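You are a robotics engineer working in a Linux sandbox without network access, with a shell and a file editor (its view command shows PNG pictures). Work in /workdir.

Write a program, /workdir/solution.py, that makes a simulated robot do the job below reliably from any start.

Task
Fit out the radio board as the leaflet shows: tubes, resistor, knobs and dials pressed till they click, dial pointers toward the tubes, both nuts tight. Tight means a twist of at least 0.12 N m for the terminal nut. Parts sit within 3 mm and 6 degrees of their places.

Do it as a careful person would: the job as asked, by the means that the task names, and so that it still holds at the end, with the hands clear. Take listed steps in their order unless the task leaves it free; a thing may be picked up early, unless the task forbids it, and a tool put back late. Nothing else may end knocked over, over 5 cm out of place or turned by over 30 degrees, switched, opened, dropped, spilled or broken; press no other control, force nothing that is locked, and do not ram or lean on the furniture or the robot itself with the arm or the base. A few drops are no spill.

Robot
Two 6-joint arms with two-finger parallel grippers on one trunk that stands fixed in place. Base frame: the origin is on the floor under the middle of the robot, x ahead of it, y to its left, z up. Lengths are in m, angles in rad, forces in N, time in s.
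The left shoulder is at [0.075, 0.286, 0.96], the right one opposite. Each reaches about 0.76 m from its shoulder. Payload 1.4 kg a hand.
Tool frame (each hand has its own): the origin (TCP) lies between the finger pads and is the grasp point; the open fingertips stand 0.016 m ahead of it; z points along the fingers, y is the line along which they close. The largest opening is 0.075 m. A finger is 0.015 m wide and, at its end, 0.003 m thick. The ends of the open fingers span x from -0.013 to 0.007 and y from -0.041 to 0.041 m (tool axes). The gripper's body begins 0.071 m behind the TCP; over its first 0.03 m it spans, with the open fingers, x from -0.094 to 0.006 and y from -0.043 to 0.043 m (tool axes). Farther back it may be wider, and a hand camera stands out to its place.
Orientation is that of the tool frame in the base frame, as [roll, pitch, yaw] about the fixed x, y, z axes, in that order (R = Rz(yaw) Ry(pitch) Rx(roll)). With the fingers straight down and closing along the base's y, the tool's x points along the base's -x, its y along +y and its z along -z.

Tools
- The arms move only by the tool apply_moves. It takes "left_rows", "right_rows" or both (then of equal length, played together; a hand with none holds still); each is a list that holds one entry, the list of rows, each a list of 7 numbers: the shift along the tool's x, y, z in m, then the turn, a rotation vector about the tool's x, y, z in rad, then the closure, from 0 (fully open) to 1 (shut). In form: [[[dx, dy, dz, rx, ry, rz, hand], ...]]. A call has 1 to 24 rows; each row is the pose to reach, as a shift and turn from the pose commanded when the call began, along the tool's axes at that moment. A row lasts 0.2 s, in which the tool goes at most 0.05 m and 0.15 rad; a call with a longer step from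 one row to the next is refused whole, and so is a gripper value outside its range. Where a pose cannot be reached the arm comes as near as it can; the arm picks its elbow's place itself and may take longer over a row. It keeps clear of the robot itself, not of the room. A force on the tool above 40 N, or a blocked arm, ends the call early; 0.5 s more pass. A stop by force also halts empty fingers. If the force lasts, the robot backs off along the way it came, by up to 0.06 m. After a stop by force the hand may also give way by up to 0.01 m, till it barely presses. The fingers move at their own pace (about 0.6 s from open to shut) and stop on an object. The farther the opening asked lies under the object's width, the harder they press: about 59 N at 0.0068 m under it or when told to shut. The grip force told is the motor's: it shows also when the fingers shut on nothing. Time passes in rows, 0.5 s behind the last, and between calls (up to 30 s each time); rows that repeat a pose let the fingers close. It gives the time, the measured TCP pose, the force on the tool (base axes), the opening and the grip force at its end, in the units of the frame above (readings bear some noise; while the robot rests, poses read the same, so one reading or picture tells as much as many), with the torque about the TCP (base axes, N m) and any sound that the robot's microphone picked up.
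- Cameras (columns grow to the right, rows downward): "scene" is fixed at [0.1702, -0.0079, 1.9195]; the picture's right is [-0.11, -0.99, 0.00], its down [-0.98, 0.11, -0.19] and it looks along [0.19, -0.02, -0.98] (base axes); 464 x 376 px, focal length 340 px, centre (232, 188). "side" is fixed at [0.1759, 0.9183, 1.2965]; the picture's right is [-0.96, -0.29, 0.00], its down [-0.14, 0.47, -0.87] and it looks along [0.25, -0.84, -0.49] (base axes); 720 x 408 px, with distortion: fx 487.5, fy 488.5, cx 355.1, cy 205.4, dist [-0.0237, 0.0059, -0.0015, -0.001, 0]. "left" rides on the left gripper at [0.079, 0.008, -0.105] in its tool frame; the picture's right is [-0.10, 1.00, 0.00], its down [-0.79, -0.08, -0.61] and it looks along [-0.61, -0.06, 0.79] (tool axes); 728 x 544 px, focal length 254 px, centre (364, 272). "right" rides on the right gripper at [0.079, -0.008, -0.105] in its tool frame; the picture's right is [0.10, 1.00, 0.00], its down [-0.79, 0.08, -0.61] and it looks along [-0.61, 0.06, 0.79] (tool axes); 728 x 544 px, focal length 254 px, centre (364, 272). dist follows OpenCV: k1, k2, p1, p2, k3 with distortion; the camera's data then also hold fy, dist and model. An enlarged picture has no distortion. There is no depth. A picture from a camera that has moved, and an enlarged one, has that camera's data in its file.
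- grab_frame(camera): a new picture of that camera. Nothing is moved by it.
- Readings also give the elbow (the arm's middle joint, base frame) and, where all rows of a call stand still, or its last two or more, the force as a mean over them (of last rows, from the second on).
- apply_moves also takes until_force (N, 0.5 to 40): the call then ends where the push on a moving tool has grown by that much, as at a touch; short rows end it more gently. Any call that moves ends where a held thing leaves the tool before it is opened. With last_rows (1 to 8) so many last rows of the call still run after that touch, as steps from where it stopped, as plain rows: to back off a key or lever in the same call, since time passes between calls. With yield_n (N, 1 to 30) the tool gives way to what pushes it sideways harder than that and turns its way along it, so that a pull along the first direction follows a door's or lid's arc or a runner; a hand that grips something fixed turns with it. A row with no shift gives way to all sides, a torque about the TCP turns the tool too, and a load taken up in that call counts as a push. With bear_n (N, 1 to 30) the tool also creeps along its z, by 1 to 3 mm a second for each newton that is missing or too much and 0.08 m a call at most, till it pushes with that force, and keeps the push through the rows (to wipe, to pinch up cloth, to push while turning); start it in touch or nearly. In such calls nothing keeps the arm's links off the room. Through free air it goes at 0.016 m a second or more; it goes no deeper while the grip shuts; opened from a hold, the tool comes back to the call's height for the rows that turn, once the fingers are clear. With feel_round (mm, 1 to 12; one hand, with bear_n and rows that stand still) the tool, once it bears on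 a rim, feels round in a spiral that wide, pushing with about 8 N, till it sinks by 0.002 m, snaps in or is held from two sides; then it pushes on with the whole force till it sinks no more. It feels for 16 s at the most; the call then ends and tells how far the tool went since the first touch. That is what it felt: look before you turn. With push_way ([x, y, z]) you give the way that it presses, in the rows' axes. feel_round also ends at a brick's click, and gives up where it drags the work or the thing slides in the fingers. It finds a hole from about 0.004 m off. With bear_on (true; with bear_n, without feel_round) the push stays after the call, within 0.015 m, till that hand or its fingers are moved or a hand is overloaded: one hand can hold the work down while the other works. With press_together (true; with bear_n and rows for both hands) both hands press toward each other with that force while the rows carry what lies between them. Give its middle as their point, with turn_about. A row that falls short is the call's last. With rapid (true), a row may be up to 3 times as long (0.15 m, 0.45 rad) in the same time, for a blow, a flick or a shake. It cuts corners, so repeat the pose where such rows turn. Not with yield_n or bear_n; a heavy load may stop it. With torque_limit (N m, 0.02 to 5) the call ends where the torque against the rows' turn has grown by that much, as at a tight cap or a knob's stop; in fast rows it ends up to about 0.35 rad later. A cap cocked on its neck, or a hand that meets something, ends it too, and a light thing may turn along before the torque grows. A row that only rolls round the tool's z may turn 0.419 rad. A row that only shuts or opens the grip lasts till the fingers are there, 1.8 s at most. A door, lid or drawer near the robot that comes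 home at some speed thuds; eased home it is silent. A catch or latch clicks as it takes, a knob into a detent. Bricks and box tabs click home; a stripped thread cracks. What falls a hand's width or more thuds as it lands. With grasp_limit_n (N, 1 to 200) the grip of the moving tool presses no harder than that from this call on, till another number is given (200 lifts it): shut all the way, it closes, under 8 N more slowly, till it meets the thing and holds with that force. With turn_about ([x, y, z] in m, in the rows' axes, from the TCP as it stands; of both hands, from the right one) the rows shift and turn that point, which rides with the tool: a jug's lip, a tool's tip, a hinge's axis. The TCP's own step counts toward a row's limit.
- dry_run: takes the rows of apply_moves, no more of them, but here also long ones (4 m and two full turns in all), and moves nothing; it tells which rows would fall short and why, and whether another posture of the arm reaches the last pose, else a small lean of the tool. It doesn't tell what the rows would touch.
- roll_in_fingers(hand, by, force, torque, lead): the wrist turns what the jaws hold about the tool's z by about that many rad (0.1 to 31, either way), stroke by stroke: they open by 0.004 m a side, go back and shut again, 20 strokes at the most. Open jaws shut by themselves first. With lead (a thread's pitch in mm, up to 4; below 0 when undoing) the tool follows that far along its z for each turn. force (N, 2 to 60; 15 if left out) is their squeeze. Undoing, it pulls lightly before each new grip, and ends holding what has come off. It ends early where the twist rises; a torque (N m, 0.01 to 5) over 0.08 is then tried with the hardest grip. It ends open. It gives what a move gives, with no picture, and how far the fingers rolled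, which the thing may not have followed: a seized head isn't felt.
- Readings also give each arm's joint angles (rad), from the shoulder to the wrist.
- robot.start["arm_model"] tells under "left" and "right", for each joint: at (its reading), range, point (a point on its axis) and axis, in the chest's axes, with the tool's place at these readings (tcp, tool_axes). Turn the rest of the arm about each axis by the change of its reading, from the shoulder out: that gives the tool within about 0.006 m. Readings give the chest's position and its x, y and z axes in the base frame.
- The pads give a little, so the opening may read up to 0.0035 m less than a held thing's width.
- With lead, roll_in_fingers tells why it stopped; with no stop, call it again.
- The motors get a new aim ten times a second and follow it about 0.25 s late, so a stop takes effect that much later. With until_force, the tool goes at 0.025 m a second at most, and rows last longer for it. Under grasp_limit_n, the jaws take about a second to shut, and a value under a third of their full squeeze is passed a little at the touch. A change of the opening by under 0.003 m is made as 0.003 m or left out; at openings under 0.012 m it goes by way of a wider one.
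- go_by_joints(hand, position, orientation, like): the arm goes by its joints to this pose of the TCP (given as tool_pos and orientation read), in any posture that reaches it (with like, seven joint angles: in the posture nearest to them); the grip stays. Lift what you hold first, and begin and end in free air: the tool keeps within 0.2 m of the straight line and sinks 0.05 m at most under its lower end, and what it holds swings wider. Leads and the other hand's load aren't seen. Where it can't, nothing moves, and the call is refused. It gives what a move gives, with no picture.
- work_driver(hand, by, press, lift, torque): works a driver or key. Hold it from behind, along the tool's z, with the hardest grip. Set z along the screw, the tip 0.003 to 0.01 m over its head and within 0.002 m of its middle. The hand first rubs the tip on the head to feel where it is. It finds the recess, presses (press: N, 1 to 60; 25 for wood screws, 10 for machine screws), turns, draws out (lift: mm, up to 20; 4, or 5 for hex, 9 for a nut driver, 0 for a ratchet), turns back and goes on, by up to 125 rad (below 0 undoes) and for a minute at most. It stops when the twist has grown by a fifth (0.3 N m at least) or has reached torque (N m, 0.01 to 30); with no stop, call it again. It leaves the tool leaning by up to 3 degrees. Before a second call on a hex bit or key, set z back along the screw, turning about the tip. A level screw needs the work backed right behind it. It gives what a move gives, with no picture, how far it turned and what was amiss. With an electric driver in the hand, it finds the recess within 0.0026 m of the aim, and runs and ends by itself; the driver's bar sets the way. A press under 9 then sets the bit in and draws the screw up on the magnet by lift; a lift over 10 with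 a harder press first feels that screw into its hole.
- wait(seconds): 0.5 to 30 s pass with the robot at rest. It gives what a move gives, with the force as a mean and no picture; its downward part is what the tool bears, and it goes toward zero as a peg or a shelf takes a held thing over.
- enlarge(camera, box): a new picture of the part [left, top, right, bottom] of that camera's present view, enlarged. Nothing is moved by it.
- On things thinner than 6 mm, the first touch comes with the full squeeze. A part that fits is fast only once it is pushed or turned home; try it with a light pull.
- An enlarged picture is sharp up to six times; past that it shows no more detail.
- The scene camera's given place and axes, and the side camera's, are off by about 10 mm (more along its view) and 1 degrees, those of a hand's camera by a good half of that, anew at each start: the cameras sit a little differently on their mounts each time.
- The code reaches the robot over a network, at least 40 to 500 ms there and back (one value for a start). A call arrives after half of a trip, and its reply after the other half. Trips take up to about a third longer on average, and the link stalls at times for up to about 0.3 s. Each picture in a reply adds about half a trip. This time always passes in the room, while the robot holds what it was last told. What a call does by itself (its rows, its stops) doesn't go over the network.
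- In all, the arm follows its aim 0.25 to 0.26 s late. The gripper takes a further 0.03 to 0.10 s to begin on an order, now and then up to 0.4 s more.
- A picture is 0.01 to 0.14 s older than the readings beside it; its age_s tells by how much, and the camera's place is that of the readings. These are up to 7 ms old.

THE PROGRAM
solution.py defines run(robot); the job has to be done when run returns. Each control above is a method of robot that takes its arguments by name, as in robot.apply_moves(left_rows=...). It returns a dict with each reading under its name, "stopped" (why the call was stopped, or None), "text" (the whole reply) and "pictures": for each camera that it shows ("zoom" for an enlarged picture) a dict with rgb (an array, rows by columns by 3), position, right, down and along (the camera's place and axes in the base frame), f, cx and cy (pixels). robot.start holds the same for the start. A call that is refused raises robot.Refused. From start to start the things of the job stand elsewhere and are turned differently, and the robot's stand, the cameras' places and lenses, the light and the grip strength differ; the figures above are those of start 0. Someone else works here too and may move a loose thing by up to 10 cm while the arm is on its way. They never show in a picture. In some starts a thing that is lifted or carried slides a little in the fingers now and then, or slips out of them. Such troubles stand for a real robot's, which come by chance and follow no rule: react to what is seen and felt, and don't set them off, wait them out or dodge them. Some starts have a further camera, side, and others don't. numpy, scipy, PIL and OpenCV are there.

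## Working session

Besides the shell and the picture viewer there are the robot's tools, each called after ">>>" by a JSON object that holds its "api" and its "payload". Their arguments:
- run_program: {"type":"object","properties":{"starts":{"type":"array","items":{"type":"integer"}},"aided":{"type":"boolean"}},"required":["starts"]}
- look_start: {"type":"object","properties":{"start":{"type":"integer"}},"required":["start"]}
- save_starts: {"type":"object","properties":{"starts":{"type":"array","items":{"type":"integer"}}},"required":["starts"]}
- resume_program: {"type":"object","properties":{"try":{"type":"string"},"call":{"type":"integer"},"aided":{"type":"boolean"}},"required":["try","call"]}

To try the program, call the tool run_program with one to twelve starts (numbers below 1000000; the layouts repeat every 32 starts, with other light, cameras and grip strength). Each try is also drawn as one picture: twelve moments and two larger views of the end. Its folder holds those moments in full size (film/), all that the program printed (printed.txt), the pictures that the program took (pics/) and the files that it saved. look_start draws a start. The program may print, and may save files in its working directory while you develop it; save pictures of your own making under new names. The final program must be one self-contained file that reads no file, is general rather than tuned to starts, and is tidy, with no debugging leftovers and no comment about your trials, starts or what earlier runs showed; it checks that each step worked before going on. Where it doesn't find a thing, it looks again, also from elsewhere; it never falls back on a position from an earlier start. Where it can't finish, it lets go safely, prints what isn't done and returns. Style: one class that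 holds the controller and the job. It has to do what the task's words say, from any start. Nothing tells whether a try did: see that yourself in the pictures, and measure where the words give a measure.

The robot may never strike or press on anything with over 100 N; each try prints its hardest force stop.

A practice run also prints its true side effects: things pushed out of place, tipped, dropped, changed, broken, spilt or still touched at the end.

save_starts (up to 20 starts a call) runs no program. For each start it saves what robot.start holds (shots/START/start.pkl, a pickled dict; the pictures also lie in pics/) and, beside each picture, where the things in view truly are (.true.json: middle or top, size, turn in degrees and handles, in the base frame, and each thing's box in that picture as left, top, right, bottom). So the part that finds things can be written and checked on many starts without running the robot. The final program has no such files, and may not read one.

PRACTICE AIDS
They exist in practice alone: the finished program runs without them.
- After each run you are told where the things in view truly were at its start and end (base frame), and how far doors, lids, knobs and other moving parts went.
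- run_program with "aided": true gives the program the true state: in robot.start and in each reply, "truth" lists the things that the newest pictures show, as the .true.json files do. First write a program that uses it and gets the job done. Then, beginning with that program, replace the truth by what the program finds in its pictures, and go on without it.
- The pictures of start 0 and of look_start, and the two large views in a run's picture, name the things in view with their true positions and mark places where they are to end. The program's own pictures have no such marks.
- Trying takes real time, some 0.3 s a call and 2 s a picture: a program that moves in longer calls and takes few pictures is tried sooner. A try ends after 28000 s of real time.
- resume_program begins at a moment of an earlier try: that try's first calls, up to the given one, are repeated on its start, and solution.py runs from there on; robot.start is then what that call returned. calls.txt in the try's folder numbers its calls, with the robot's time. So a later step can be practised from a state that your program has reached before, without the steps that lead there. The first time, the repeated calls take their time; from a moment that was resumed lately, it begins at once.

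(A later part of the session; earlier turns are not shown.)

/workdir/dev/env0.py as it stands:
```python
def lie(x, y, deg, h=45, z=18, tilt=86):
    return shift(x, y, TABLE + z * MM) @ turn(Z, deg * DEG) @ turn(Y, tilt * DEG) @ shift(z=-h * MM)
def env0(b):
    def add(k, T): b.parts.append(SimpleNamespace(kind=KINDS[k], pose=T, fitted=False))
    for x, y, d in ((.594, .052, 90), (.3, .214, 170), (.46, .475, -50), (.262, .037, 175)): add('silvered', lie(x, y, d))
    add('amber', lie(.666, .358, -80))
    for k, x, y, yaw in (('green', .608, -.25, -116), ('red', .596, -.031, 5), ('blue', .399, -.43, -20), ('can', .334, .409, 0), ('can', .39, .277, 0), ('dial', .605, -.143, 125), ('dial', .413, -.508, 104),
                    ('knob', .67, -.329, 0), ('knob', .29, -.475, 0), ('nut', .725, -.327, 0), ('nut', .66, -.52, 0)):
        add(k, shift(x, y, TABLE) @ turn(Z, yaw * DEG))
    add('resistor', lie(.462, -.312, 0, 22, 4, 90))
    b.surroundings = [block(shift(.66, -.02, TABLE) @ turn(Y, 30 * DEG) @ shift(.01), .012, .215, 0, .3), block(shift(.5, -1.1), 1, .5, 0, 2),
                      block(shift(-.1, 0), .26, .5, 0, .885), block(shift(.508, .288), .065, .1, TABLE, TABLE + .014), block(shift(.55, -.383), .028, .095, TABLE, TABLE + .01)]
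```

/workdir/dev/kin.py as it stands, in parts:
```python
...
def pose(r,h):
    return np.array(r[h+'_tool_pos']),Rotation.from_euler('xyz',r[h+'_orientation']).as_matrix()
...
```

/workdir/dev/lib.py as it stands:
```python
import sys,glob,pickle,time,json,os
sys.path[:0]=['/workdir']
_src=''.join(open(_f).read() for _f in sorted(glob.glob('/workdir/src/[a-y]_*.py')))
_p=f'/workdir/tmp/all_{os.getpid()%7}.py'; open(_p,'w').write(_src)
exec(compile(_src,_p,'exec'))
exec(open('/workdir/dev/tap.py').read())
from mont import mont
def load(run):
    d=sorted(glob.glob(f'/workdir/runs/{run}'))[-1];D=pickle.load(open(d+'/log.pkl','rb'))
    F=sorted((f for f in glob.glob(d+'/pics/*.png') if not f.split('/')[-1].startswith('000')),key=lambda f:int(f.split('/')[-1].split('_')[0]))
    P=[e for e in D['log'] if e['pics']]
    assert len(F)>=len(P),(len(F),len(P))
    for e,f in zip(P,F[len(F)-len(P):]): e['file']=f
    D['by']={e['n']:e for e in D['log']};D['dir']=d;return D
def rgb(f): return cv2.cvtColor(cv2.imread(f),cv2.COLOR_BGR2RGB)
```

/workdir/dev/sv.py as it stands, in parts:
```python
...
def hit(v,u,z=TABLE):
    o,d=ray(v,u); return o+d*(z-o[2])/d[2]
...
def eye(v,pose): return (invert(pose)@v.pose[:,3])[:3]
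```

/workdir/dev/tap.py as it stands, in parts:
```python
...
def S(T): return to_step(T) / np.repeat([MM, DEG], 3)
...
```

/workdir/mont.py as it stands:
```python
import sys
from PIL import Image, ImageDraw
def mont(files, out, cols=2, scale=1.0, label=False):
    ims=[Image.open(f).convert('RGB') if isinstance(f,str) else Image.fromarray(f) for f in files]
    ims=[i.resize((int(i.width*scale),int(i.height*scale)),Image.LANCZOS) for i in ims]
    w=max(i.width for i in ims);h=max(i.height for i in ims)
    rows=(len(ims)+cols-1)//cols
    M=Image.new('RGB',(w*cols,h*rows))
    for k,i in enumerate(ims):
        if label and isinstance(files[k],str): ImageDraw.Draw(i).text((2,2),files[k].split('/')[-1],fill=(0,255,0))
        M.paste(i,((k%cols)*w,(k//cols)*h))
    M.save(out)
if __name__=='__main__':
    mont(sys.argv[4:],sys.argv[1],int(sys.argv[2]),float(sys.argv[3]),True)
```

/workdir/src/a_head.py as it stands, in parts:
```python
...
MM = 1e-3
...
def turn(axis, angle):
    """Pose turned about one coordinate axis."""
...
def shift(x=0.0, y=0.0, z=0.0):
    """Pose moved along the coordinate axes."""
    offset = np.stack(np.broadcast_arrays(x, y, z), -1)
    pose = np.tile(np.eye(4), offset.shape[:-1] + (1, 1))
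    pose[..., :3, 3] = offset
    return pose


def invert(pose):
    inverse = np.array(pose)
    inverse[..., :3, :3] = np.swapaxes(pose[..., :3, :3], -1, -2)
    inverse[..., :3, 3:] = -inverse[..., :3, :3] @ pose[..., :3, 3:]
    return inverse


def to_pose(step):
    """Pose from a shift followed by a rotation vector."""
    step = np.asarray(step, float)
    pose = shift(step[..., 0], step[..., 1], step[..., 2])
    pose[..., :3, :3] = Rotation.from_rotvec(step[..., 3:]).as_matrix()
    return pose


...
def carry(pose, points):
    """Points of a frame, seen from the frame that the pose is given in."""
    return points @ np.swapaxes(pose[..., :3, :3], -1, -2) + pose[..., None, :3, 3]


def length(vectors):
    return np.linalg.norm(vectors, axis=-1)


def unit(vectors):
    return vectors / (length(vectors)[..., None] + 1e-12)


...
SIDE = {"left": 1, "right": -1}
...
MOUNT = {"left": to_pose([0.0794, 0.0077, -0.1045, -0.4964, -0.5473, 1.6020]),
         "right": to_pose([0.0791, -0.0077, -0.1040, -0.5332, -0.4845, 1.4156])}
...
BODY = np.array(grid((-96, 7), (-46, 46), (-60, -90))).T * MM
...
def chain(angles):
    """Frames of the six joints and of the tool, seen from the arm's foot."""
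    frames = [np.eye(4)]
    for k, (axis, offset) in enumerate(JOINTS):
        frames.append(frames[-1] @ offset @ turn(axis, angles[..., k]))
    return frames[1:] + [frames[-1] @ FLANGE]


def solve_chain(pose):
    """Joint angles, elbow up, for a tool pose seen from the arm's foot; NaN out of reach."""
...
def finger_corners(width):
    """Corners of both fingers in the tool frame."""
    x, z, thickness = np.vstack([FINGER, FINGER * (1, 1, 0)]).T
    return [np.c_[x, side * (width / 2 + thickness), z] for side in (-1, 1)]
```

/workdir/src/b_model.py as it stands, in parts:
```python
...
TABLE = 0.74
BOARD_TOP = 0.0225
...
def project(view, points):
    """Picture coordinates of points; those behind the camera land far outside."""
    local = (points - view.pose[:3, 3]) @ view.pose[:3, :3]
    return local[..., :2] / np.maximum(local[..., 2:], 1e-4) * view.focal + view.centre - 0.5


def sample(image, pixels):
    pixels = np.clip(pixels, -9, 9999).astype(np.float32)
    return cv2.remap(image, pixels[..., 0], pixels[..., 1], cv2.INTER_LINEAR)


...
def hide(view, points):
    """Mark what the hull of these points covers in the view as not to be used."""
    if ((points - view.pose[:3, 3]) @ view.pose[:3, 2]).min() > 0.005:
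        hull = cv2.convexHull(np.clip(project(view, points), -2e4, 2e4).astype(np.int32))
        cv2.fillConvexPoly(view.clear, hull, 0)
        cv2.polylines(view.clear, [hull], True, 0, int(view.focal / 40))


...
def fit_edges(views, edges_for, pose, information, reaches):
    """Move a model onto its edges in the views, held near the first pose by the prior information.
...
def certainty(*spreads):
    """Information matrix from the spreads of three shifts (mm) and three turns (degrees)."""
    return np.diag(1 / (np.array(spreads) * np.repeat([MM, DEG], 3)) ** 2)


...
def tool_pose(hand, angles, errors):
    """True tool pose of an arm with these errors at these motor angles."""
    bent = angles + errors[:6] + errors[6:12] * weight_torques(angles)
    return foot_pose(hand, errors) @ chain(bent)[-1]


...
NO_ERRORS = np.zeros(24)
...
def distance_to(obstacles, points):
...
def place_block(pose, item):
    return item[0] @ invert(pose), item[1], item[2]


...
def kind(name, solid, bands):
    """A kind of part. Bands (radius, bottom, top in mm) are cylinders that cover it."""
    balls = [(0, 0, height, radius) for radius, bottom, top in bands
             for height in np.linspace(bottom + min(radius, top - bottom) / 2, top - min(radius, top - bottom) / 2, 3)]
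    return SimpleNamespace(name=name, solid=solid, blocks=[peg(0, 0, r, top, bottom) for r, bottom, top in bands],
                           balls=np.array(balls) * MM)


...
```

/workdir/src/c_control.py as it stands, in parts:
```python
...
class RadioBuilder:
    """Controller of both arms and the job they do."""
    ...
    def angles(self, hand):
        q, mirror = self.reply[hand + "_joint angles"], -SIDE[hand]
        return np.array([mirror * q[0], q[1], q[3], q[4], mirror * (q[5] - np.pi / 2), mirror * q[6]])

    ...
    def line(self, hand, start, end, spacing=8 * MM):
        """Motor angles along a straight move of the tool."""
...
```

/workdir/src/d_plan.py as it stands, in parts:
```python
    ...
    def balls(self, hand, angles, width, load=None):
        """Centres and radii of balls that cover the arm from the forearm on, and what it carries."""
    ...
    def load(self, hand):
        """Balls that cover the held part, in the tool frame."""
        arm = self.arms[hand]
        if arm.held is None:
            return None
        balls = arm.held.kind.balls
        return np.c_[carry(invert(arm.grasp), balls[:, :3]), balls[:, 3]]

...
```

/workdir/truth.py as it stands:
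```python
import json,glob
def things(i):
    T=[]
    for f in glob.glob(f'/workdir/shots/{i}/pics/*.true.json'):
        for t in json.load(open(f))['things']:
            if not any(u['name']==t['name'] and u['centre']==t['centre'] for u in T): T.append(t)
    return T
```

View /workdir/tmp/m1.png

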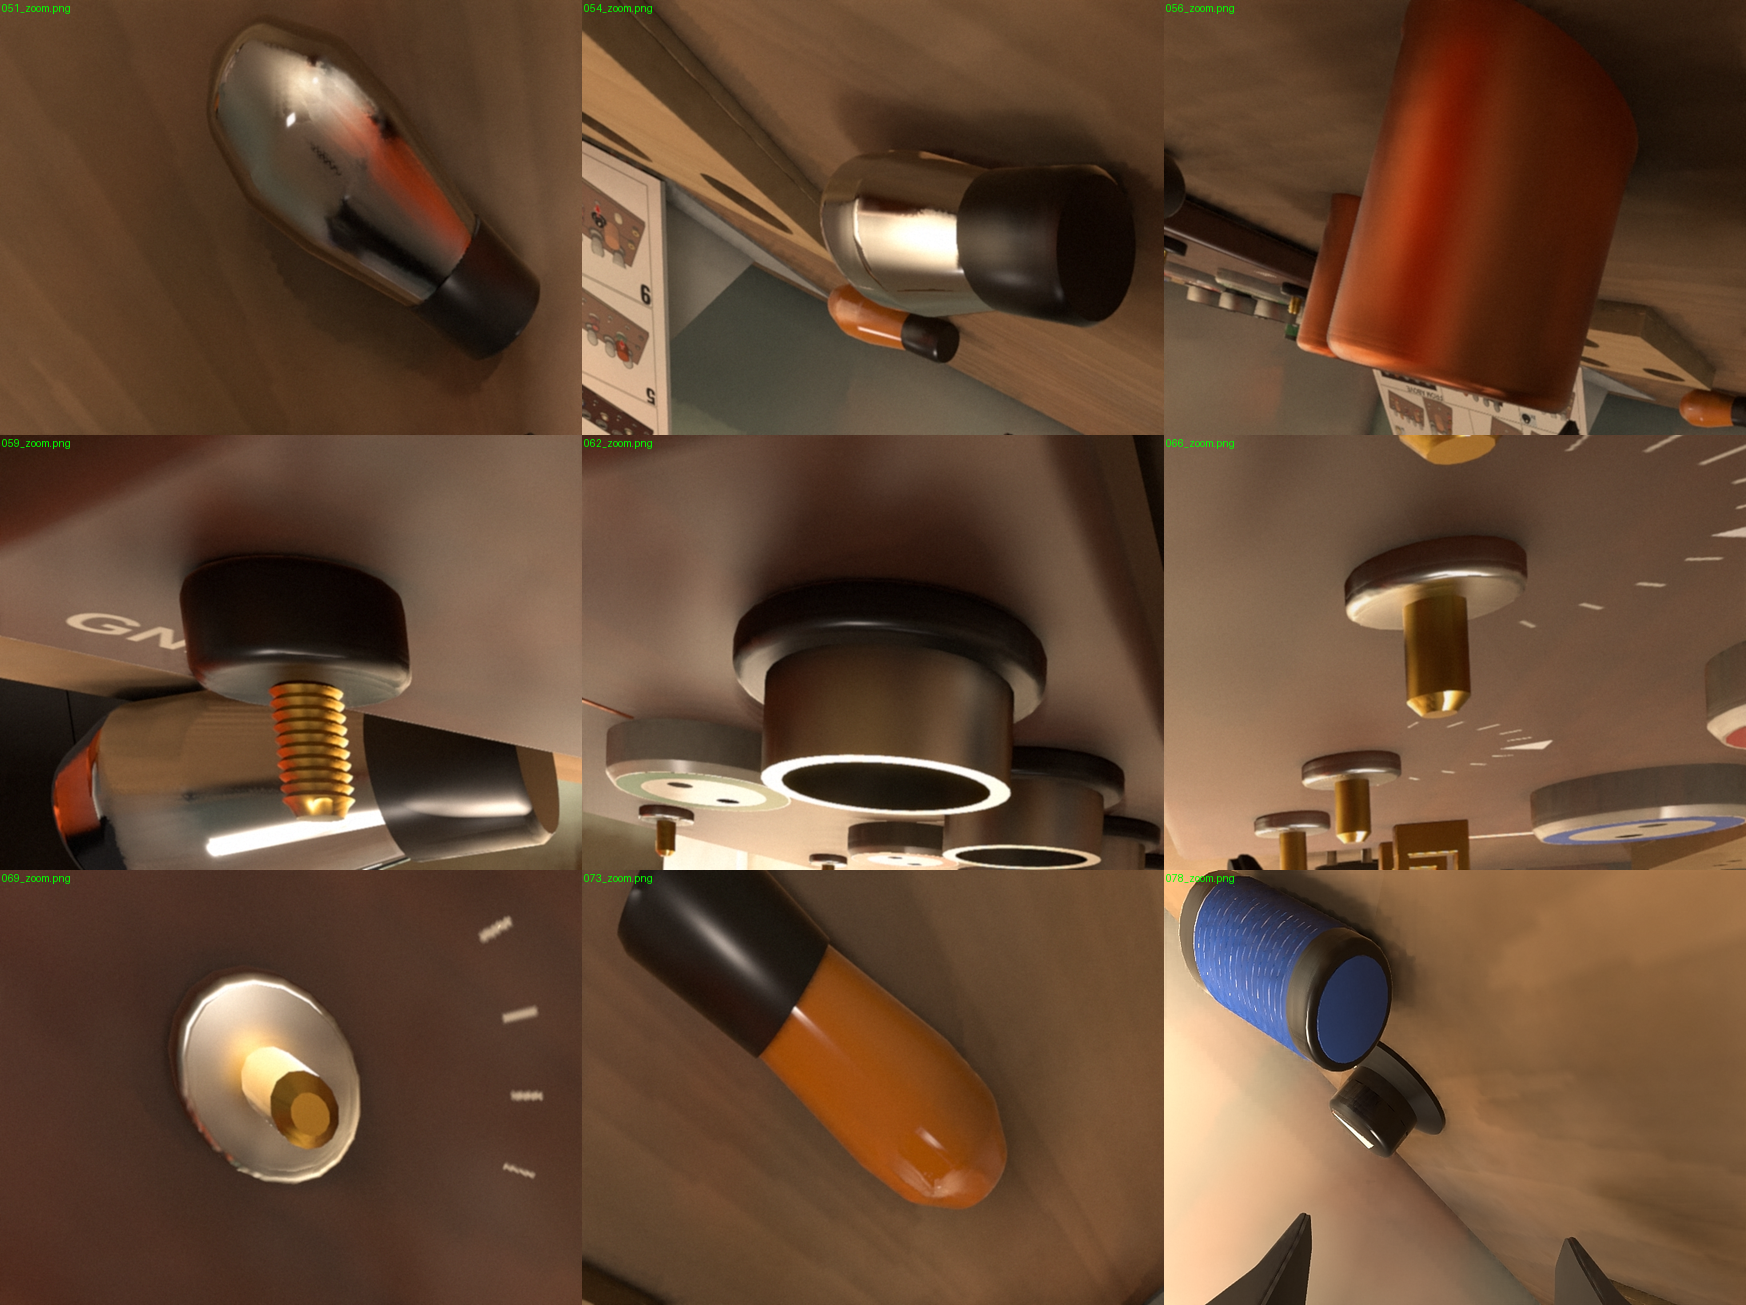

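View /workdir/tmp/m2.png

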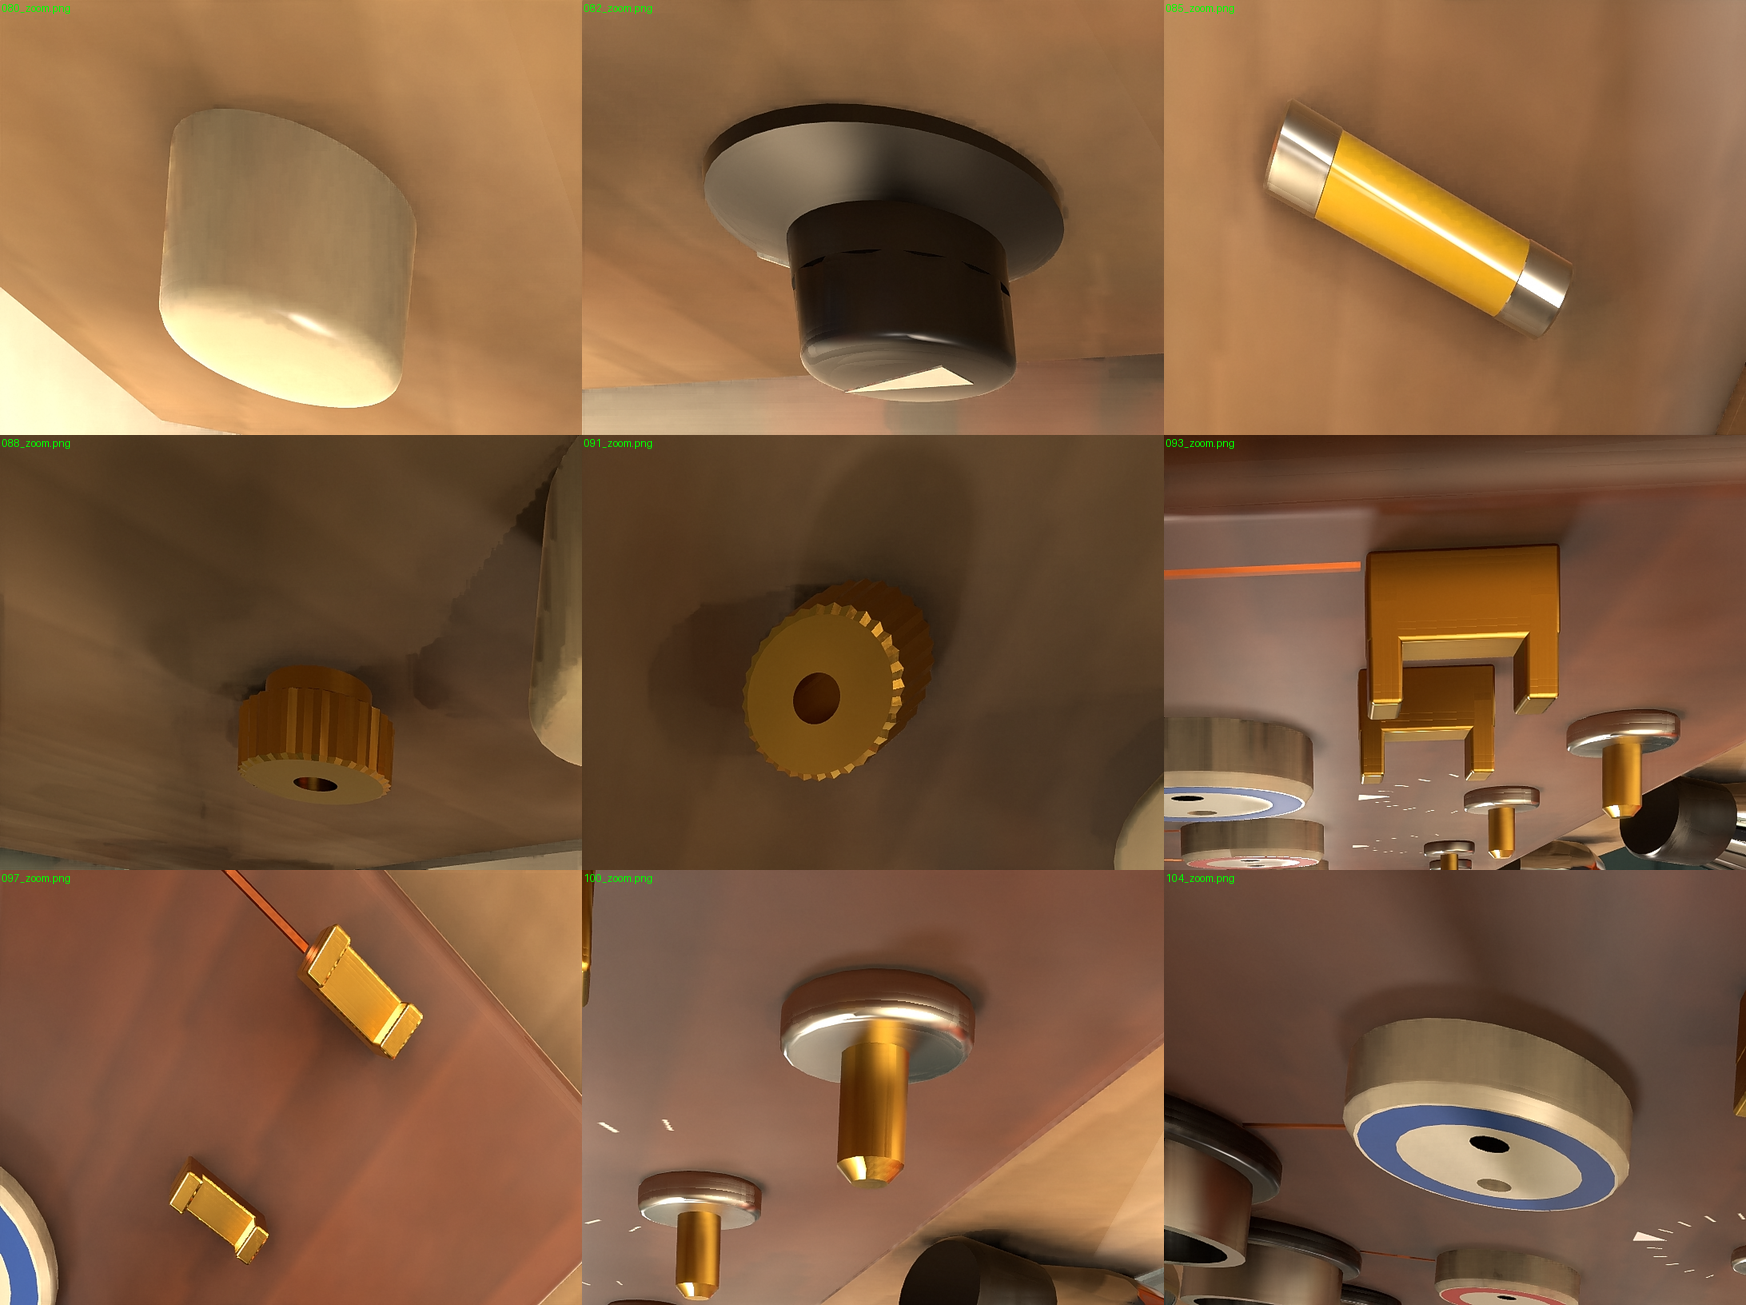

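```bash
cd /workdir; python - <<'E'
exec(open('/workdir/dev/sv.py').read()); exec(open('/workdir/dev/env0.py').read())
D=load('015_start0')
class R: start=D['log'][3]['reply']; Refused=Exception
b=RadioBuilder(R); b.board_history=D['board']; env0(b)
for h in SIDE: b.arms[h].errors=D['arms'][h].errors
coil=[place_block(b.parts[7].pose,i) for i in b.parts[7].kind.blocks]
prev=None
for e in D['log']:
    if 'right_tool_pos' not in e['reply']: continue
    b.reply=e['reply']
    if 'right_rows' in e['kw'] and e['n']>55:
        rows=np.array(e['kw']['right_rows'][0]); A=solve_chain(chain(prev)[-1]@to_pose(rows[:,:6]))
        c,r=b.balls('right',A,.075); c[...,2]+=1; g=distance_to([place_block(shift(z=1),k) for k in coil],c)-r
        print(e['n'],len(rows),(g.min(1)*1000).round(), g.min(0).argmin())
        if e['n']>61: break
    prev=b.angles('right')
E
ls runs/015_start0/film; sed -n 55,62p runs/015_start0/calls.txt
```

```text
58 1 [1239.] 22
59 11 [241. 211. 182. 152. 119.  88.  61.  38.  29.  30.  17.] 4
61 10 [34. 52. 43. 38. 40. 48. 59. 65. 47. 22.] 37
63 5 [29. 30. 26. 32. 37.] 57
00_0s.png
01_13s.png
02_33s.png
03_48s.png
04_62s.png
05_75s.png
06_94s.png
07_112s.png
08_131s.png
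09_152s.png
10_168s.png
11_186s.png
55 131.4 s apply_moves
56 131.8 s enlarge
57 136.6 s apply_moves
58 138.1 s apply_moves
59 141.2 s apply_moves
60 141.6 s enlarge
61 144.9 s apply_moves
62 145.3 s enlarge
```

View /workdir/runs/015_start0/film.png

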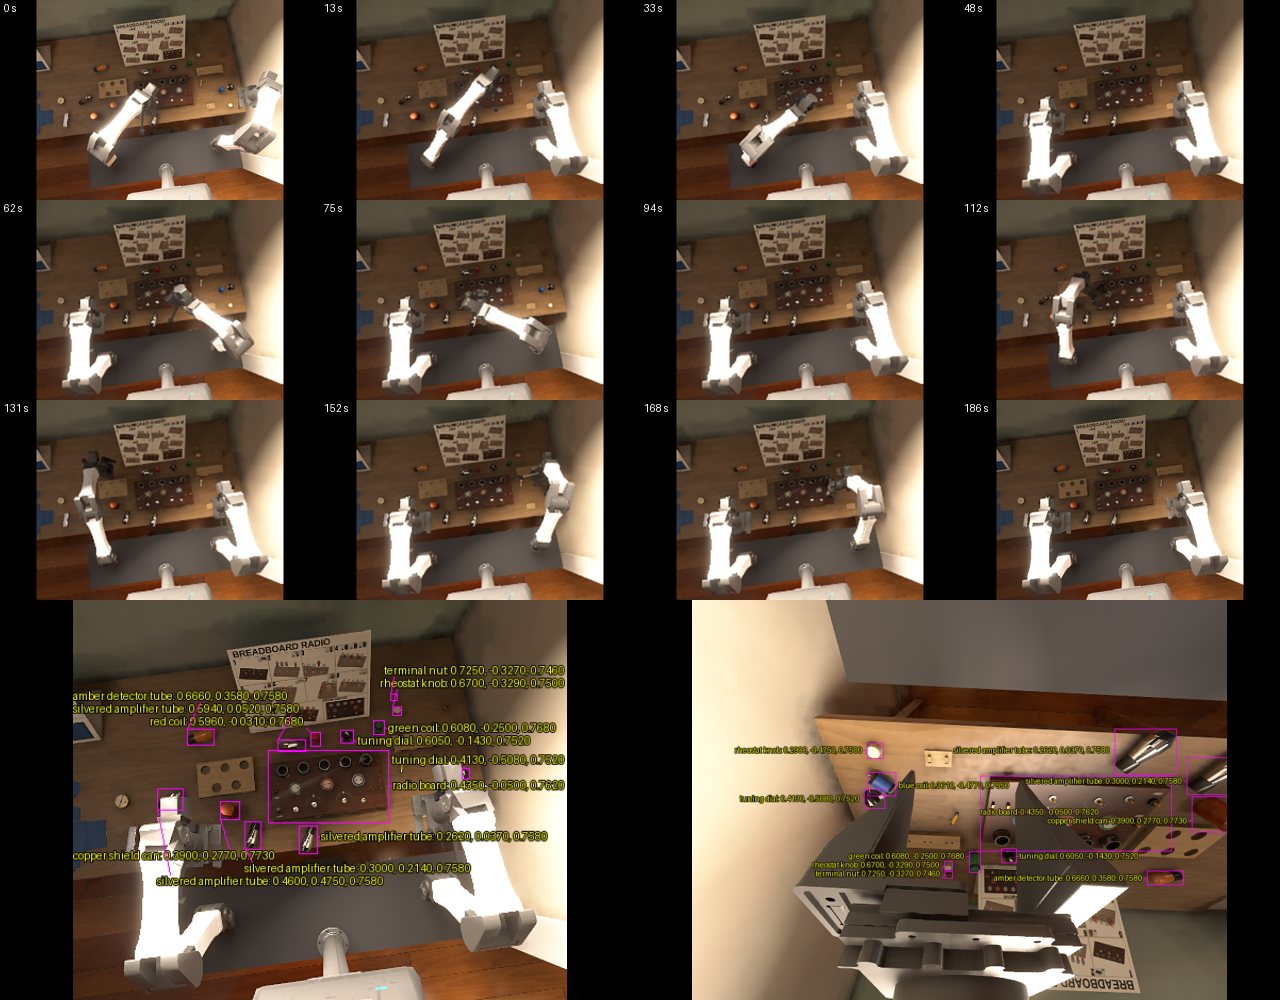

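```bash
cd /workdir; python - <<'E'
exec(open('/workdir/dev/lib.py').read())
D=load('015_start0'); rows=D['by'][59]['kw']['right_rows'][0]
open('solution.py','w').write(f'''
import numpy as np
from scipy.spatial.transform import Rotation as R
ROWS={rows!r}
def T(r):
    M=np.eye(4);M[:3,3]=r[:3];M[:3,:3]=R.from_rotvec(r[3:6]).as_matrix();return M
def run(robot):
    prev=np.eye(4)
    robot.enlarge(camera='scene',box=[300,120,400,201])
    for k,r in enumerate(ROWS):
        d=np.linalg.inv(prev)@T(r);prev=T(r);s=np.r_[d[:3,3],R.from_matrix(d[:3,:3]).as_rotvec()]
        robot.apply_moves(right_rows=[[list(s*f)+[0] for f in (.33,.66,1)]])
        if k>3: robot.grab_frame(camera='right')
''')
E
```

```text
(no output)
```

>>> {"api": "resume_program", "payload": {"try": "015_start0", "call": 58}}

```text
start 0: the program ran to its end; ended at 160 s after 19 calls; force stops 0; side effects: none; picture: runs/016_start0/film.png
truly, at the start (base frame, m): radio board middle [0.435, -0.05, 0.762], turned -90.0 degrees; green coil middle [0.608, -0.25, 0.768], turned -116.0 degrees; red coil middle [0.596, -0.031, 0.768], turned 5.0 degrees; blue coil middle [0.399, -0.43, 0.768], turned -20.0 degrees; copper shield can middle [0.334, 0.409, 0.773], turned -88.0 degrees; copper shield can middle [0.39, 0.277, 0.773], turned -152.0 degrees; silvered amplifier tube middle [0.594, 0.052, 0.758], turned -160.0 degrees; silvered amplifier tube middle [0.3, 0.214, 0.758], turned -92.0 degrees; silvered amplifier tube middle [0.46, 0.475, 0.758], turned 54.0 degrees; amber detector tube middle [0.666, 0.358, 0.758], turned 30.0 degrees; silvered amplifier tube middle [0.262, 0.037, 0.758], turned -97.0 degrees; tuning dial middle [0.605, -0.143, 0.752], turned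 125.0 degrees; tuning dial middle [0.413, -0.508, 0.752], turned 104.0 degrees; rheostat knob middle [0.67, -0.329, 0.75], turned -115.0 degrees; rheostat knob middle [0.29, -0.475, 0.75], turned -32.0 degrees; terminal nut middle [0.725, -0.327, 0.746], turned -146.0 degrees
truly, at the end (base frame, m): radio board middle [0.435, -0.05, 0.762], turned -90.0 degrees; green coil middle [0.608, -0.25, 0.768], turned -116.0 degrees; red coil middle [0.596, -0.031, 0.768], turned 5.0 degrees; blue coil middle [0.361, -0.477, 0.755], turned -40.0 degrees; copper shield can middle [0.334, 0.409, 0.773], turned -88.0 degrees; copper shield can middle [0.39, 0.277, 0.773], turned -152.0 degrees; silvered amplifier tube middle [0.594, 0.052, 0.758], turned -160.0 degrees; silvered amplifier tube middle [0.3, 0.214, 0.758], turned -92.0 degrees; silvered amplifier tube middle [0.46, 0.475, 0.758], turned 54.0 degrees; amber detector tube middle [0.666, 0.358, 0.758], turned 30.0 degrees; silvered amplifier tube middle [0.262, 0.037, 0.758], turned -97.0 degrees; tuning dial middle [0.605, -0.143, 0.752], turned 125.0 degrees; tuning dial middle [0.413, -0.508, 0.752], turned 104.0 degrees; rheostat knob middle [0.67, -0.329, 0.75], turned -115.0 degrees; rheostat knob middle [0.29, -0.475, 0.75], turned -32.0 degrees; terminal nut middle [0.725, -0.327, 0.746], turned -146.0 degrees
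```

```bash
cd /workdir; ls runs/016_start0/pics/*.png | tail -12; python mont.py tmp/m1.png 4 0.55 $(ls runs/016_start0/pics/*.png | tail -8)
```

```text
runs/016_start0/pics/077_zoom.png
runs/016_start0/pics/085_right.png
runs/016_start0/pics/087_right.png
runs/016_start0/pics/089_right.png
runs/016_start0/pics/091_right.png
runs/016_start0/pics/094_right.png
runs/016_start0/pics/096_right.png
runs/016_start0/pics/098_right.png
```

View /workdir/tmp/m1.png

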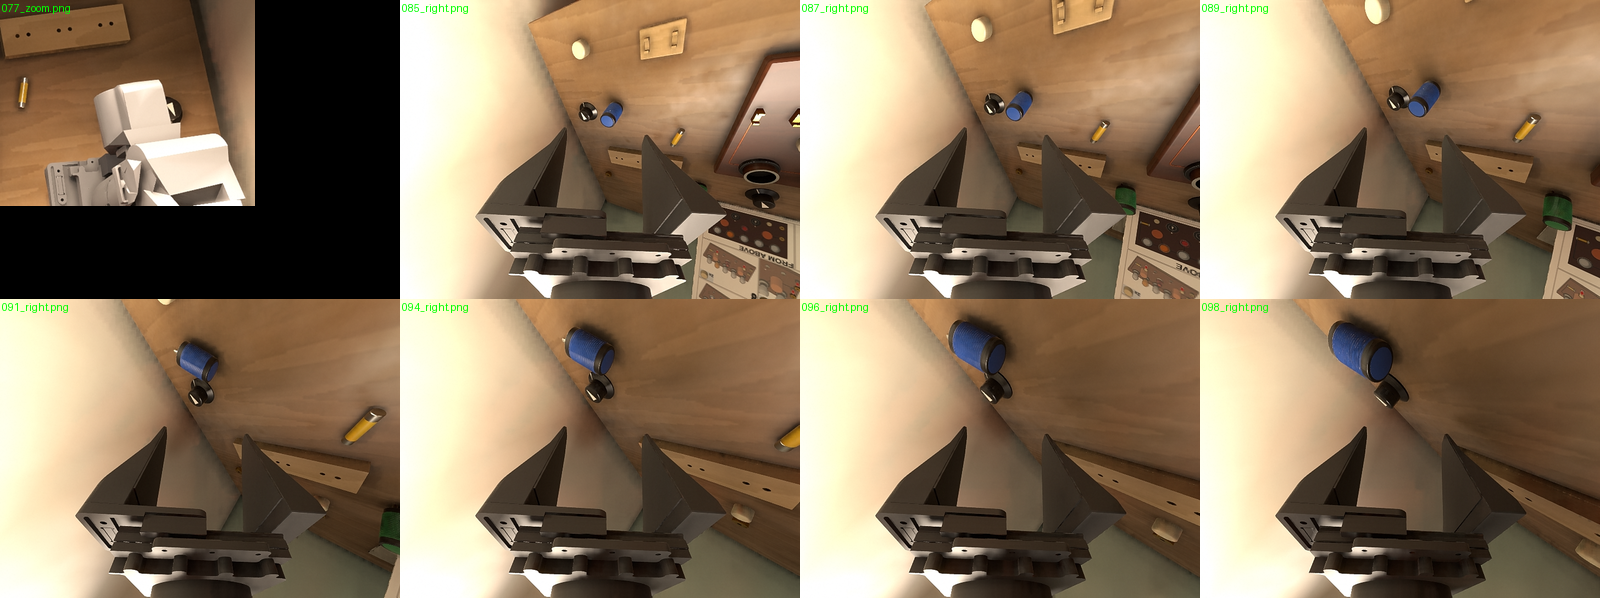

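```bash
cd /workdir; cat >> dev/sv.py <<'E'
def logview(D,r):
    if isinstance(r,int): r=[v for v in D['views'] if v['n']==r][0]
    e=D['by'][r['n']]; p=list(e['pics'].values())[0]; im=rgb(e['file']); T=tool_pose(r['hand'],r['angles'],r['errors'])
    v=SimpleNamespace(hand=r['hand'],angles=r['angles'],tag=r['tag'],n=r['n'],tool=T,grasp=r.get('grasp'),pose=r['pose'].copy(),focal=p['f'],centre=np.array([p['cx'],p['cy']]),image=np.sqrt(im.astype(np.float32)/255+.01),clear=np.zeros(im.shape[:2],np.uint8),rgb=im,file=e['file'])
    v.clear[3:-3,3:-3]=255
    for c in finger_corners(r['width'])+[BODY]: hide(v,carry(T,c))
    return v
def rectify(v,pose,rmax,z0,z1,ppm=None,gamma=.6,side=None):
    e=eye(v,pose); s=unit(np.r_[-e[1],e[0],0]) if side is None else np.array(side,float); ppm=ppm or 520/max(2*rmax,z1-z0)
    r,z=np.meshgrid(np.arange(-rmax,rmax,1/ppm),np.arange(z1,z0,-1/ppm))
    P=(r[...,None]*s+z[...,None]*np.array([0,0,1]))*MM
    im=((sample(v.rgb,project(v,P@pose[:3,:3].T+pose[:3,3]))/255.)**gamma*255).astype(np.uint8); g=im.copy()
    st=5 if ppm>8 else 10
    for a in range(-100,100,st):
        x=int((a+rmax)*ppm); y=int((z1-a)*ppm); cv2.line(g,(x,0),(x,999),(0,255,255)); cv2.line(g,(0,y),(999,y),(0,255,255))
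        cv2.putText(im,str(a),(x+1,10),0,.35,(255,255,255)); cv2.putText(im,str(a),(1,y-1),0,.35,(255,255,255))
    return (im*.8+g*.2).astype(np.uint8)
E
python - <<'E'
exec(open('/workdir/dev/sv.py').read()); exec(open('/workdir/dev/env0.py').read())
D=load('015_start0'); x,y,yaw=D['board'][-1]; B=shift(x,y,TABLE+BOARD_TOP)@turn(Z,yaw)
ims=[]; BP={}
for n,p,r,z1 in ((44,(-168,-66),15,28),(47,(-140,64),27,30),(50,(-50,-62),13,24),(79,(113,-70),13,24),(73,(177,-36),16,28),(82,(105,0),26,20)):
    w=logview(D,n+1); v=logview(D,n)
    f=fit_edges([w],board_edges,B,certainty(3,3,3,.5,.5,.5),(3,2,1.5,1,.7,.5)); print(n,S(invert(B)@f.pose),f.share,f.count); BP[n]=f.pose
    ims.append(rectify(v,f.pose@shift(p[0]*MM,p[1]*MM),r,-4,z1,side=(0,1,0) if n==73 else None))
pickle.dump(BP,open('tmp/bp.pkl','wb'))
mont(ims,'tmp/m1.png',3)
E
```

```text
44 [ 1.83 -2.71  0.46 -0.02  0.04 -0.09] 0.2871984243092827 156.52314124855909
47 [ 1.31 -1.54  1.41 -0.03 -0.06 -0.05] 0.33027697336066747 184.95510508197378
50 [ 0.57 -0.86  0.45  0.01 -0.18 -0.08] 0.3989467754552496 136.0408504302401
79 [-0.69 -1.55  0.33 -0.08 -0.12  0.14] 0.5269465408878057 274.01220126165896
73 [ 1.59  0.25  0.11  0.21 -0.26 -0.08] 0.4030686989392012 216.85096002929026
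82 [-0.81 -1.46  0.35  0.   -0.13  0.15] 0.5802606259715432 283.16718547411307
```

View /workdir/tmp/m1.png

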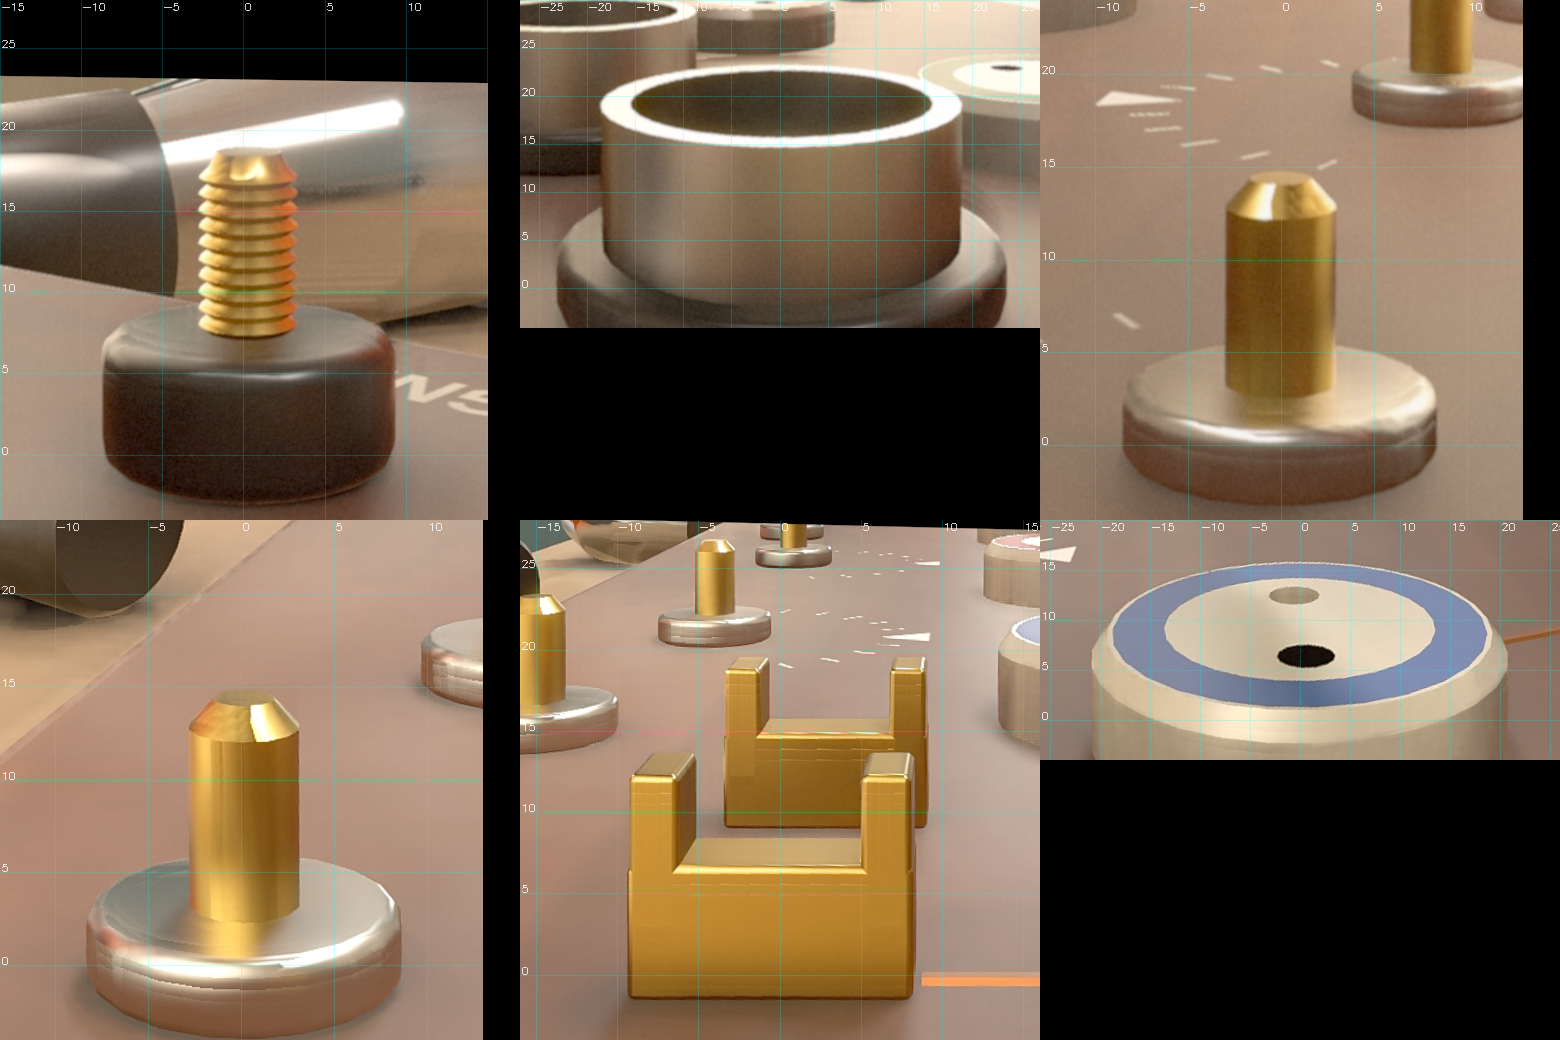

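```bash
cd /workdir; python - <<'E'
exec(open('/workdir/dev/sv.py').read()); exec(open('/workdir/dev/env0.py').read())
D=load('015_start0')
def lying(v,u0,u1,z0,z1):
    a,b=hit(v,u0,TABLE+z0*MM),hit(v,u1,TABLE+z1*MM); z=unit(b-a); x=unit(np.cross(z,[0,0,1])); T=np.eye(4); T[:3,:3]=np.c_[x,np.cross(z,x),z]; T[:3,3]=a; print(length(b-a)*1e3,a,b); return T
ims=[]
v=logview(D,38); ims.append(rectify(v,lying(v,(640,400),(300,35),14,20.5),25,-5,95,6))
v=logview(D,56); ims.append(rectify(v,lying(v,(90,-5),(490,395),14,20.5),25,-5,95,6))
v=logview(D,66); ims.append(rectify(v,lying(v,(142,180),(492,378),5.5,5.5),10,-3,47,12))
ims.append(rectify(logview(D,42),shift(.334,.409,TABLE),32,-8,75,7))
mont(ims,'tmp/m1.png',4)
ims=[rectify(logview(D,n),shift(x,y,TABLE),r,-8,z) for n,x,y,r,z in((62,.29,-.475,17,28),(64,.413,-.508,30,32),(69,.725,-.327,17,24))]
mont(ims,'tmp/m2.png',3)
E
```

```text
89.76336172423196 [0.43 0.52 0.75] [0.47 0.44 0.76]
86.95794355364596 [0.65 0.41 0.75] [0.66 0.32 0.76]
43.907892159158095 [ 0.44 -0.31  0.75] [ 0.49 -0.32  0.75]
```

View /workdir/tmp/m1.png

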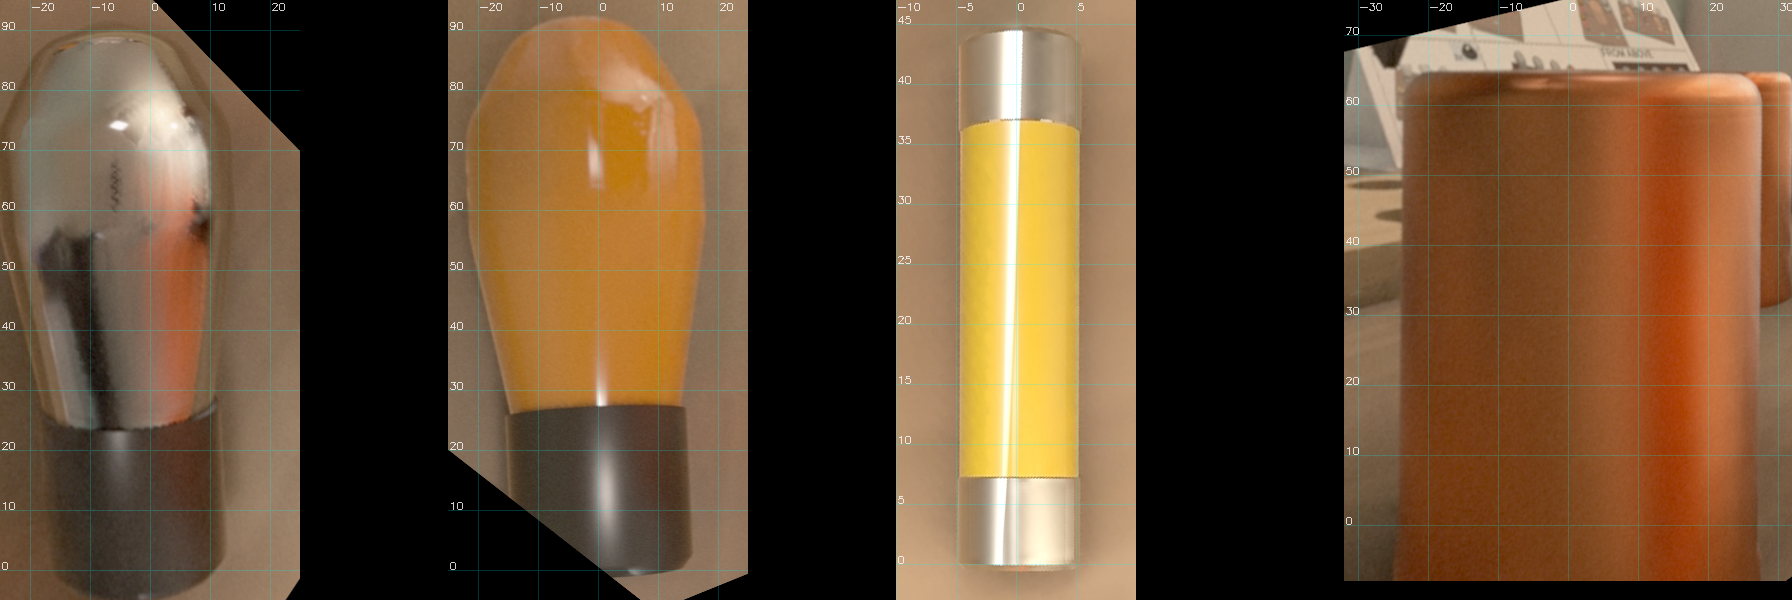

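View /workdir/tmp/m2.png

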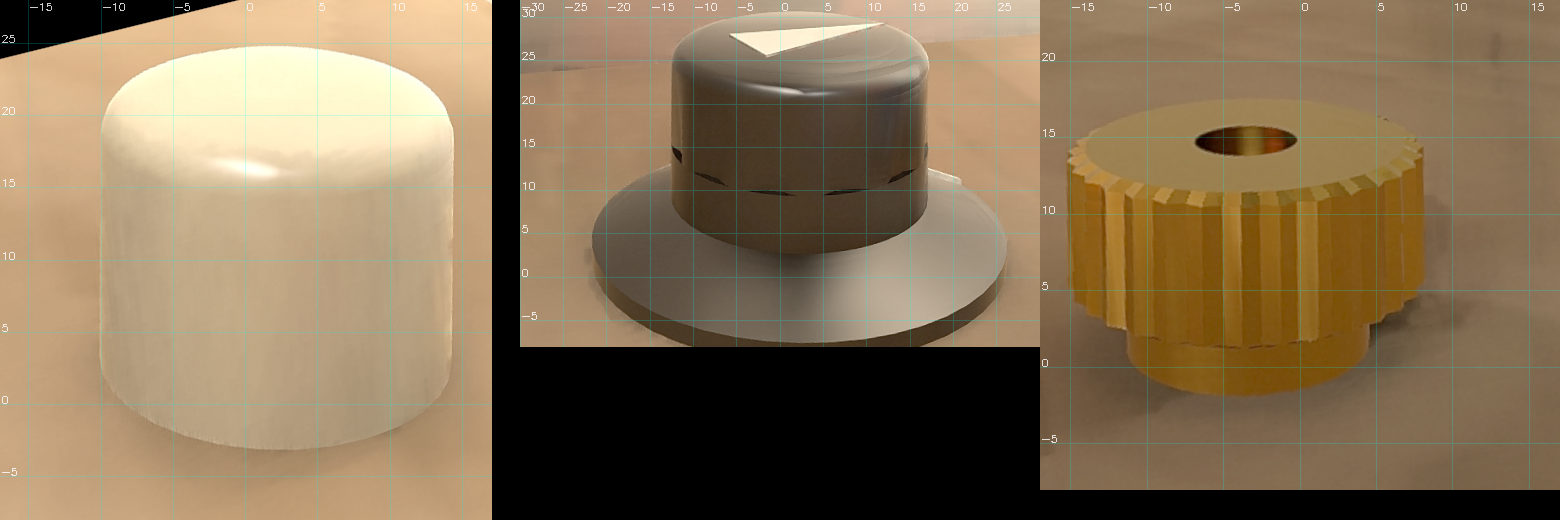

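```bash
cd /workdir; python - <<'E'
exec(open('/workdir/dev/sv.py').read())
np.set_printoptions(precision=2,suppress=True)
for run in ('015_start0','012_start3','012_start7'):
  D=load(run)
  class R: start=D['log'][3]['reply']; Refused=Exception
  b=RadioBuilder(R); A={h:[] for h in SIDE}
  for e in D['log']:
    if 'right_tool_pos' in e['reply']: b.reply=e['reply']
    v=[v for v in D['views'] if v['n']==e['n']]
    if v:
        h=v[0]['hand']; p=e['pics']['zoom']; told=shift(*p['position']); told[:3,:3]=Rotation.from_matrix(np.array([p[k] for k in('right','down','along')]).T).as_matrix(); told=told@invert(MOUNT[h])
        T=shift(*b.reply[h+'_tool_pos']); T[:3,:3]=Rotation.from_euler('xyz',b.reply[h+'_orientation']).as_matrix(); F=tool_pose(h,b.angles(h),NO_ERRORS); G=tool_pose(h,v[0]['target'],NO_ERRORS)
        A[h].append(np.r_[(T-told)[:3,3]*1e3,(F-told)[:3,3]*1e3,(G-told)[:3,3]*1e3,S(invert(told)@T)[3:]])
  for h in SIDE: print(run,h,'mean',np.mean(A[h],0),'\n   std',np.std(A[h],0))
E
```

```text
015_start0 left mean [ 0.01 -0.97 -0.07 -0.02 -0.99  0.03  0.27 -1.31  0.3  -0.05  0.02  0.02] 
   std [0.68 0.39 0.56 0.61 0.47 0.51 1.32 1.04 0.97 0.12 0.1  0.08]
015_start0 right mean [-1.21  1.11  0.39 -1.22  1.1   0.48 -0.97  1.19  0.72  0.01 -0.    0.04] 
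   std [0.48 0.69 0.38 0.54 0.74 0.5  1.53 1.21 1.36 0.07 0.04 0.07]
012_start3 left mean [ 0.85  0.51 -0.08  0.86  0.41 -0.22  0.66  0.39  0.45 -0.01  0.08 -0.03] 
   std [0.52 0.47 0.41 0.56 0.61 0.51 1.04 0.71 0.87 0.07 0.1  0.11]
012_start3 right mean [-0.52 -1.32  0.24 -0.47 -1.32  0.2  -0.62 -0.78  0.76  0.03  0.    0.01] 
   std [0.32 0.34 0.39 0.37 0.44 0.6  0.77 0.52 0.92 0.05 0.06 0.07]
012_start7 left mean [ 0.48 -0.63 -0.21  0.57 -0.5  -0.2   0.31 -0.52 -0.07  0.03  0.03  0.02] 
   std [0.37 0.47 0.25 0.42 0.55 0.39 1.06 1.36 0.87 0.08 0.08 0.1 ]
012_start7 right mean [-0.95 -0.43 -0.   -0.97 -0.46 -0.08 -0.67 -0.4   0.18  0.02  0.04  0.01] 
   std [0.38 0.23 0.23 0.46 0.27 0.42 1.13 1.23 1.37 0.09 0.07 0.06]
```

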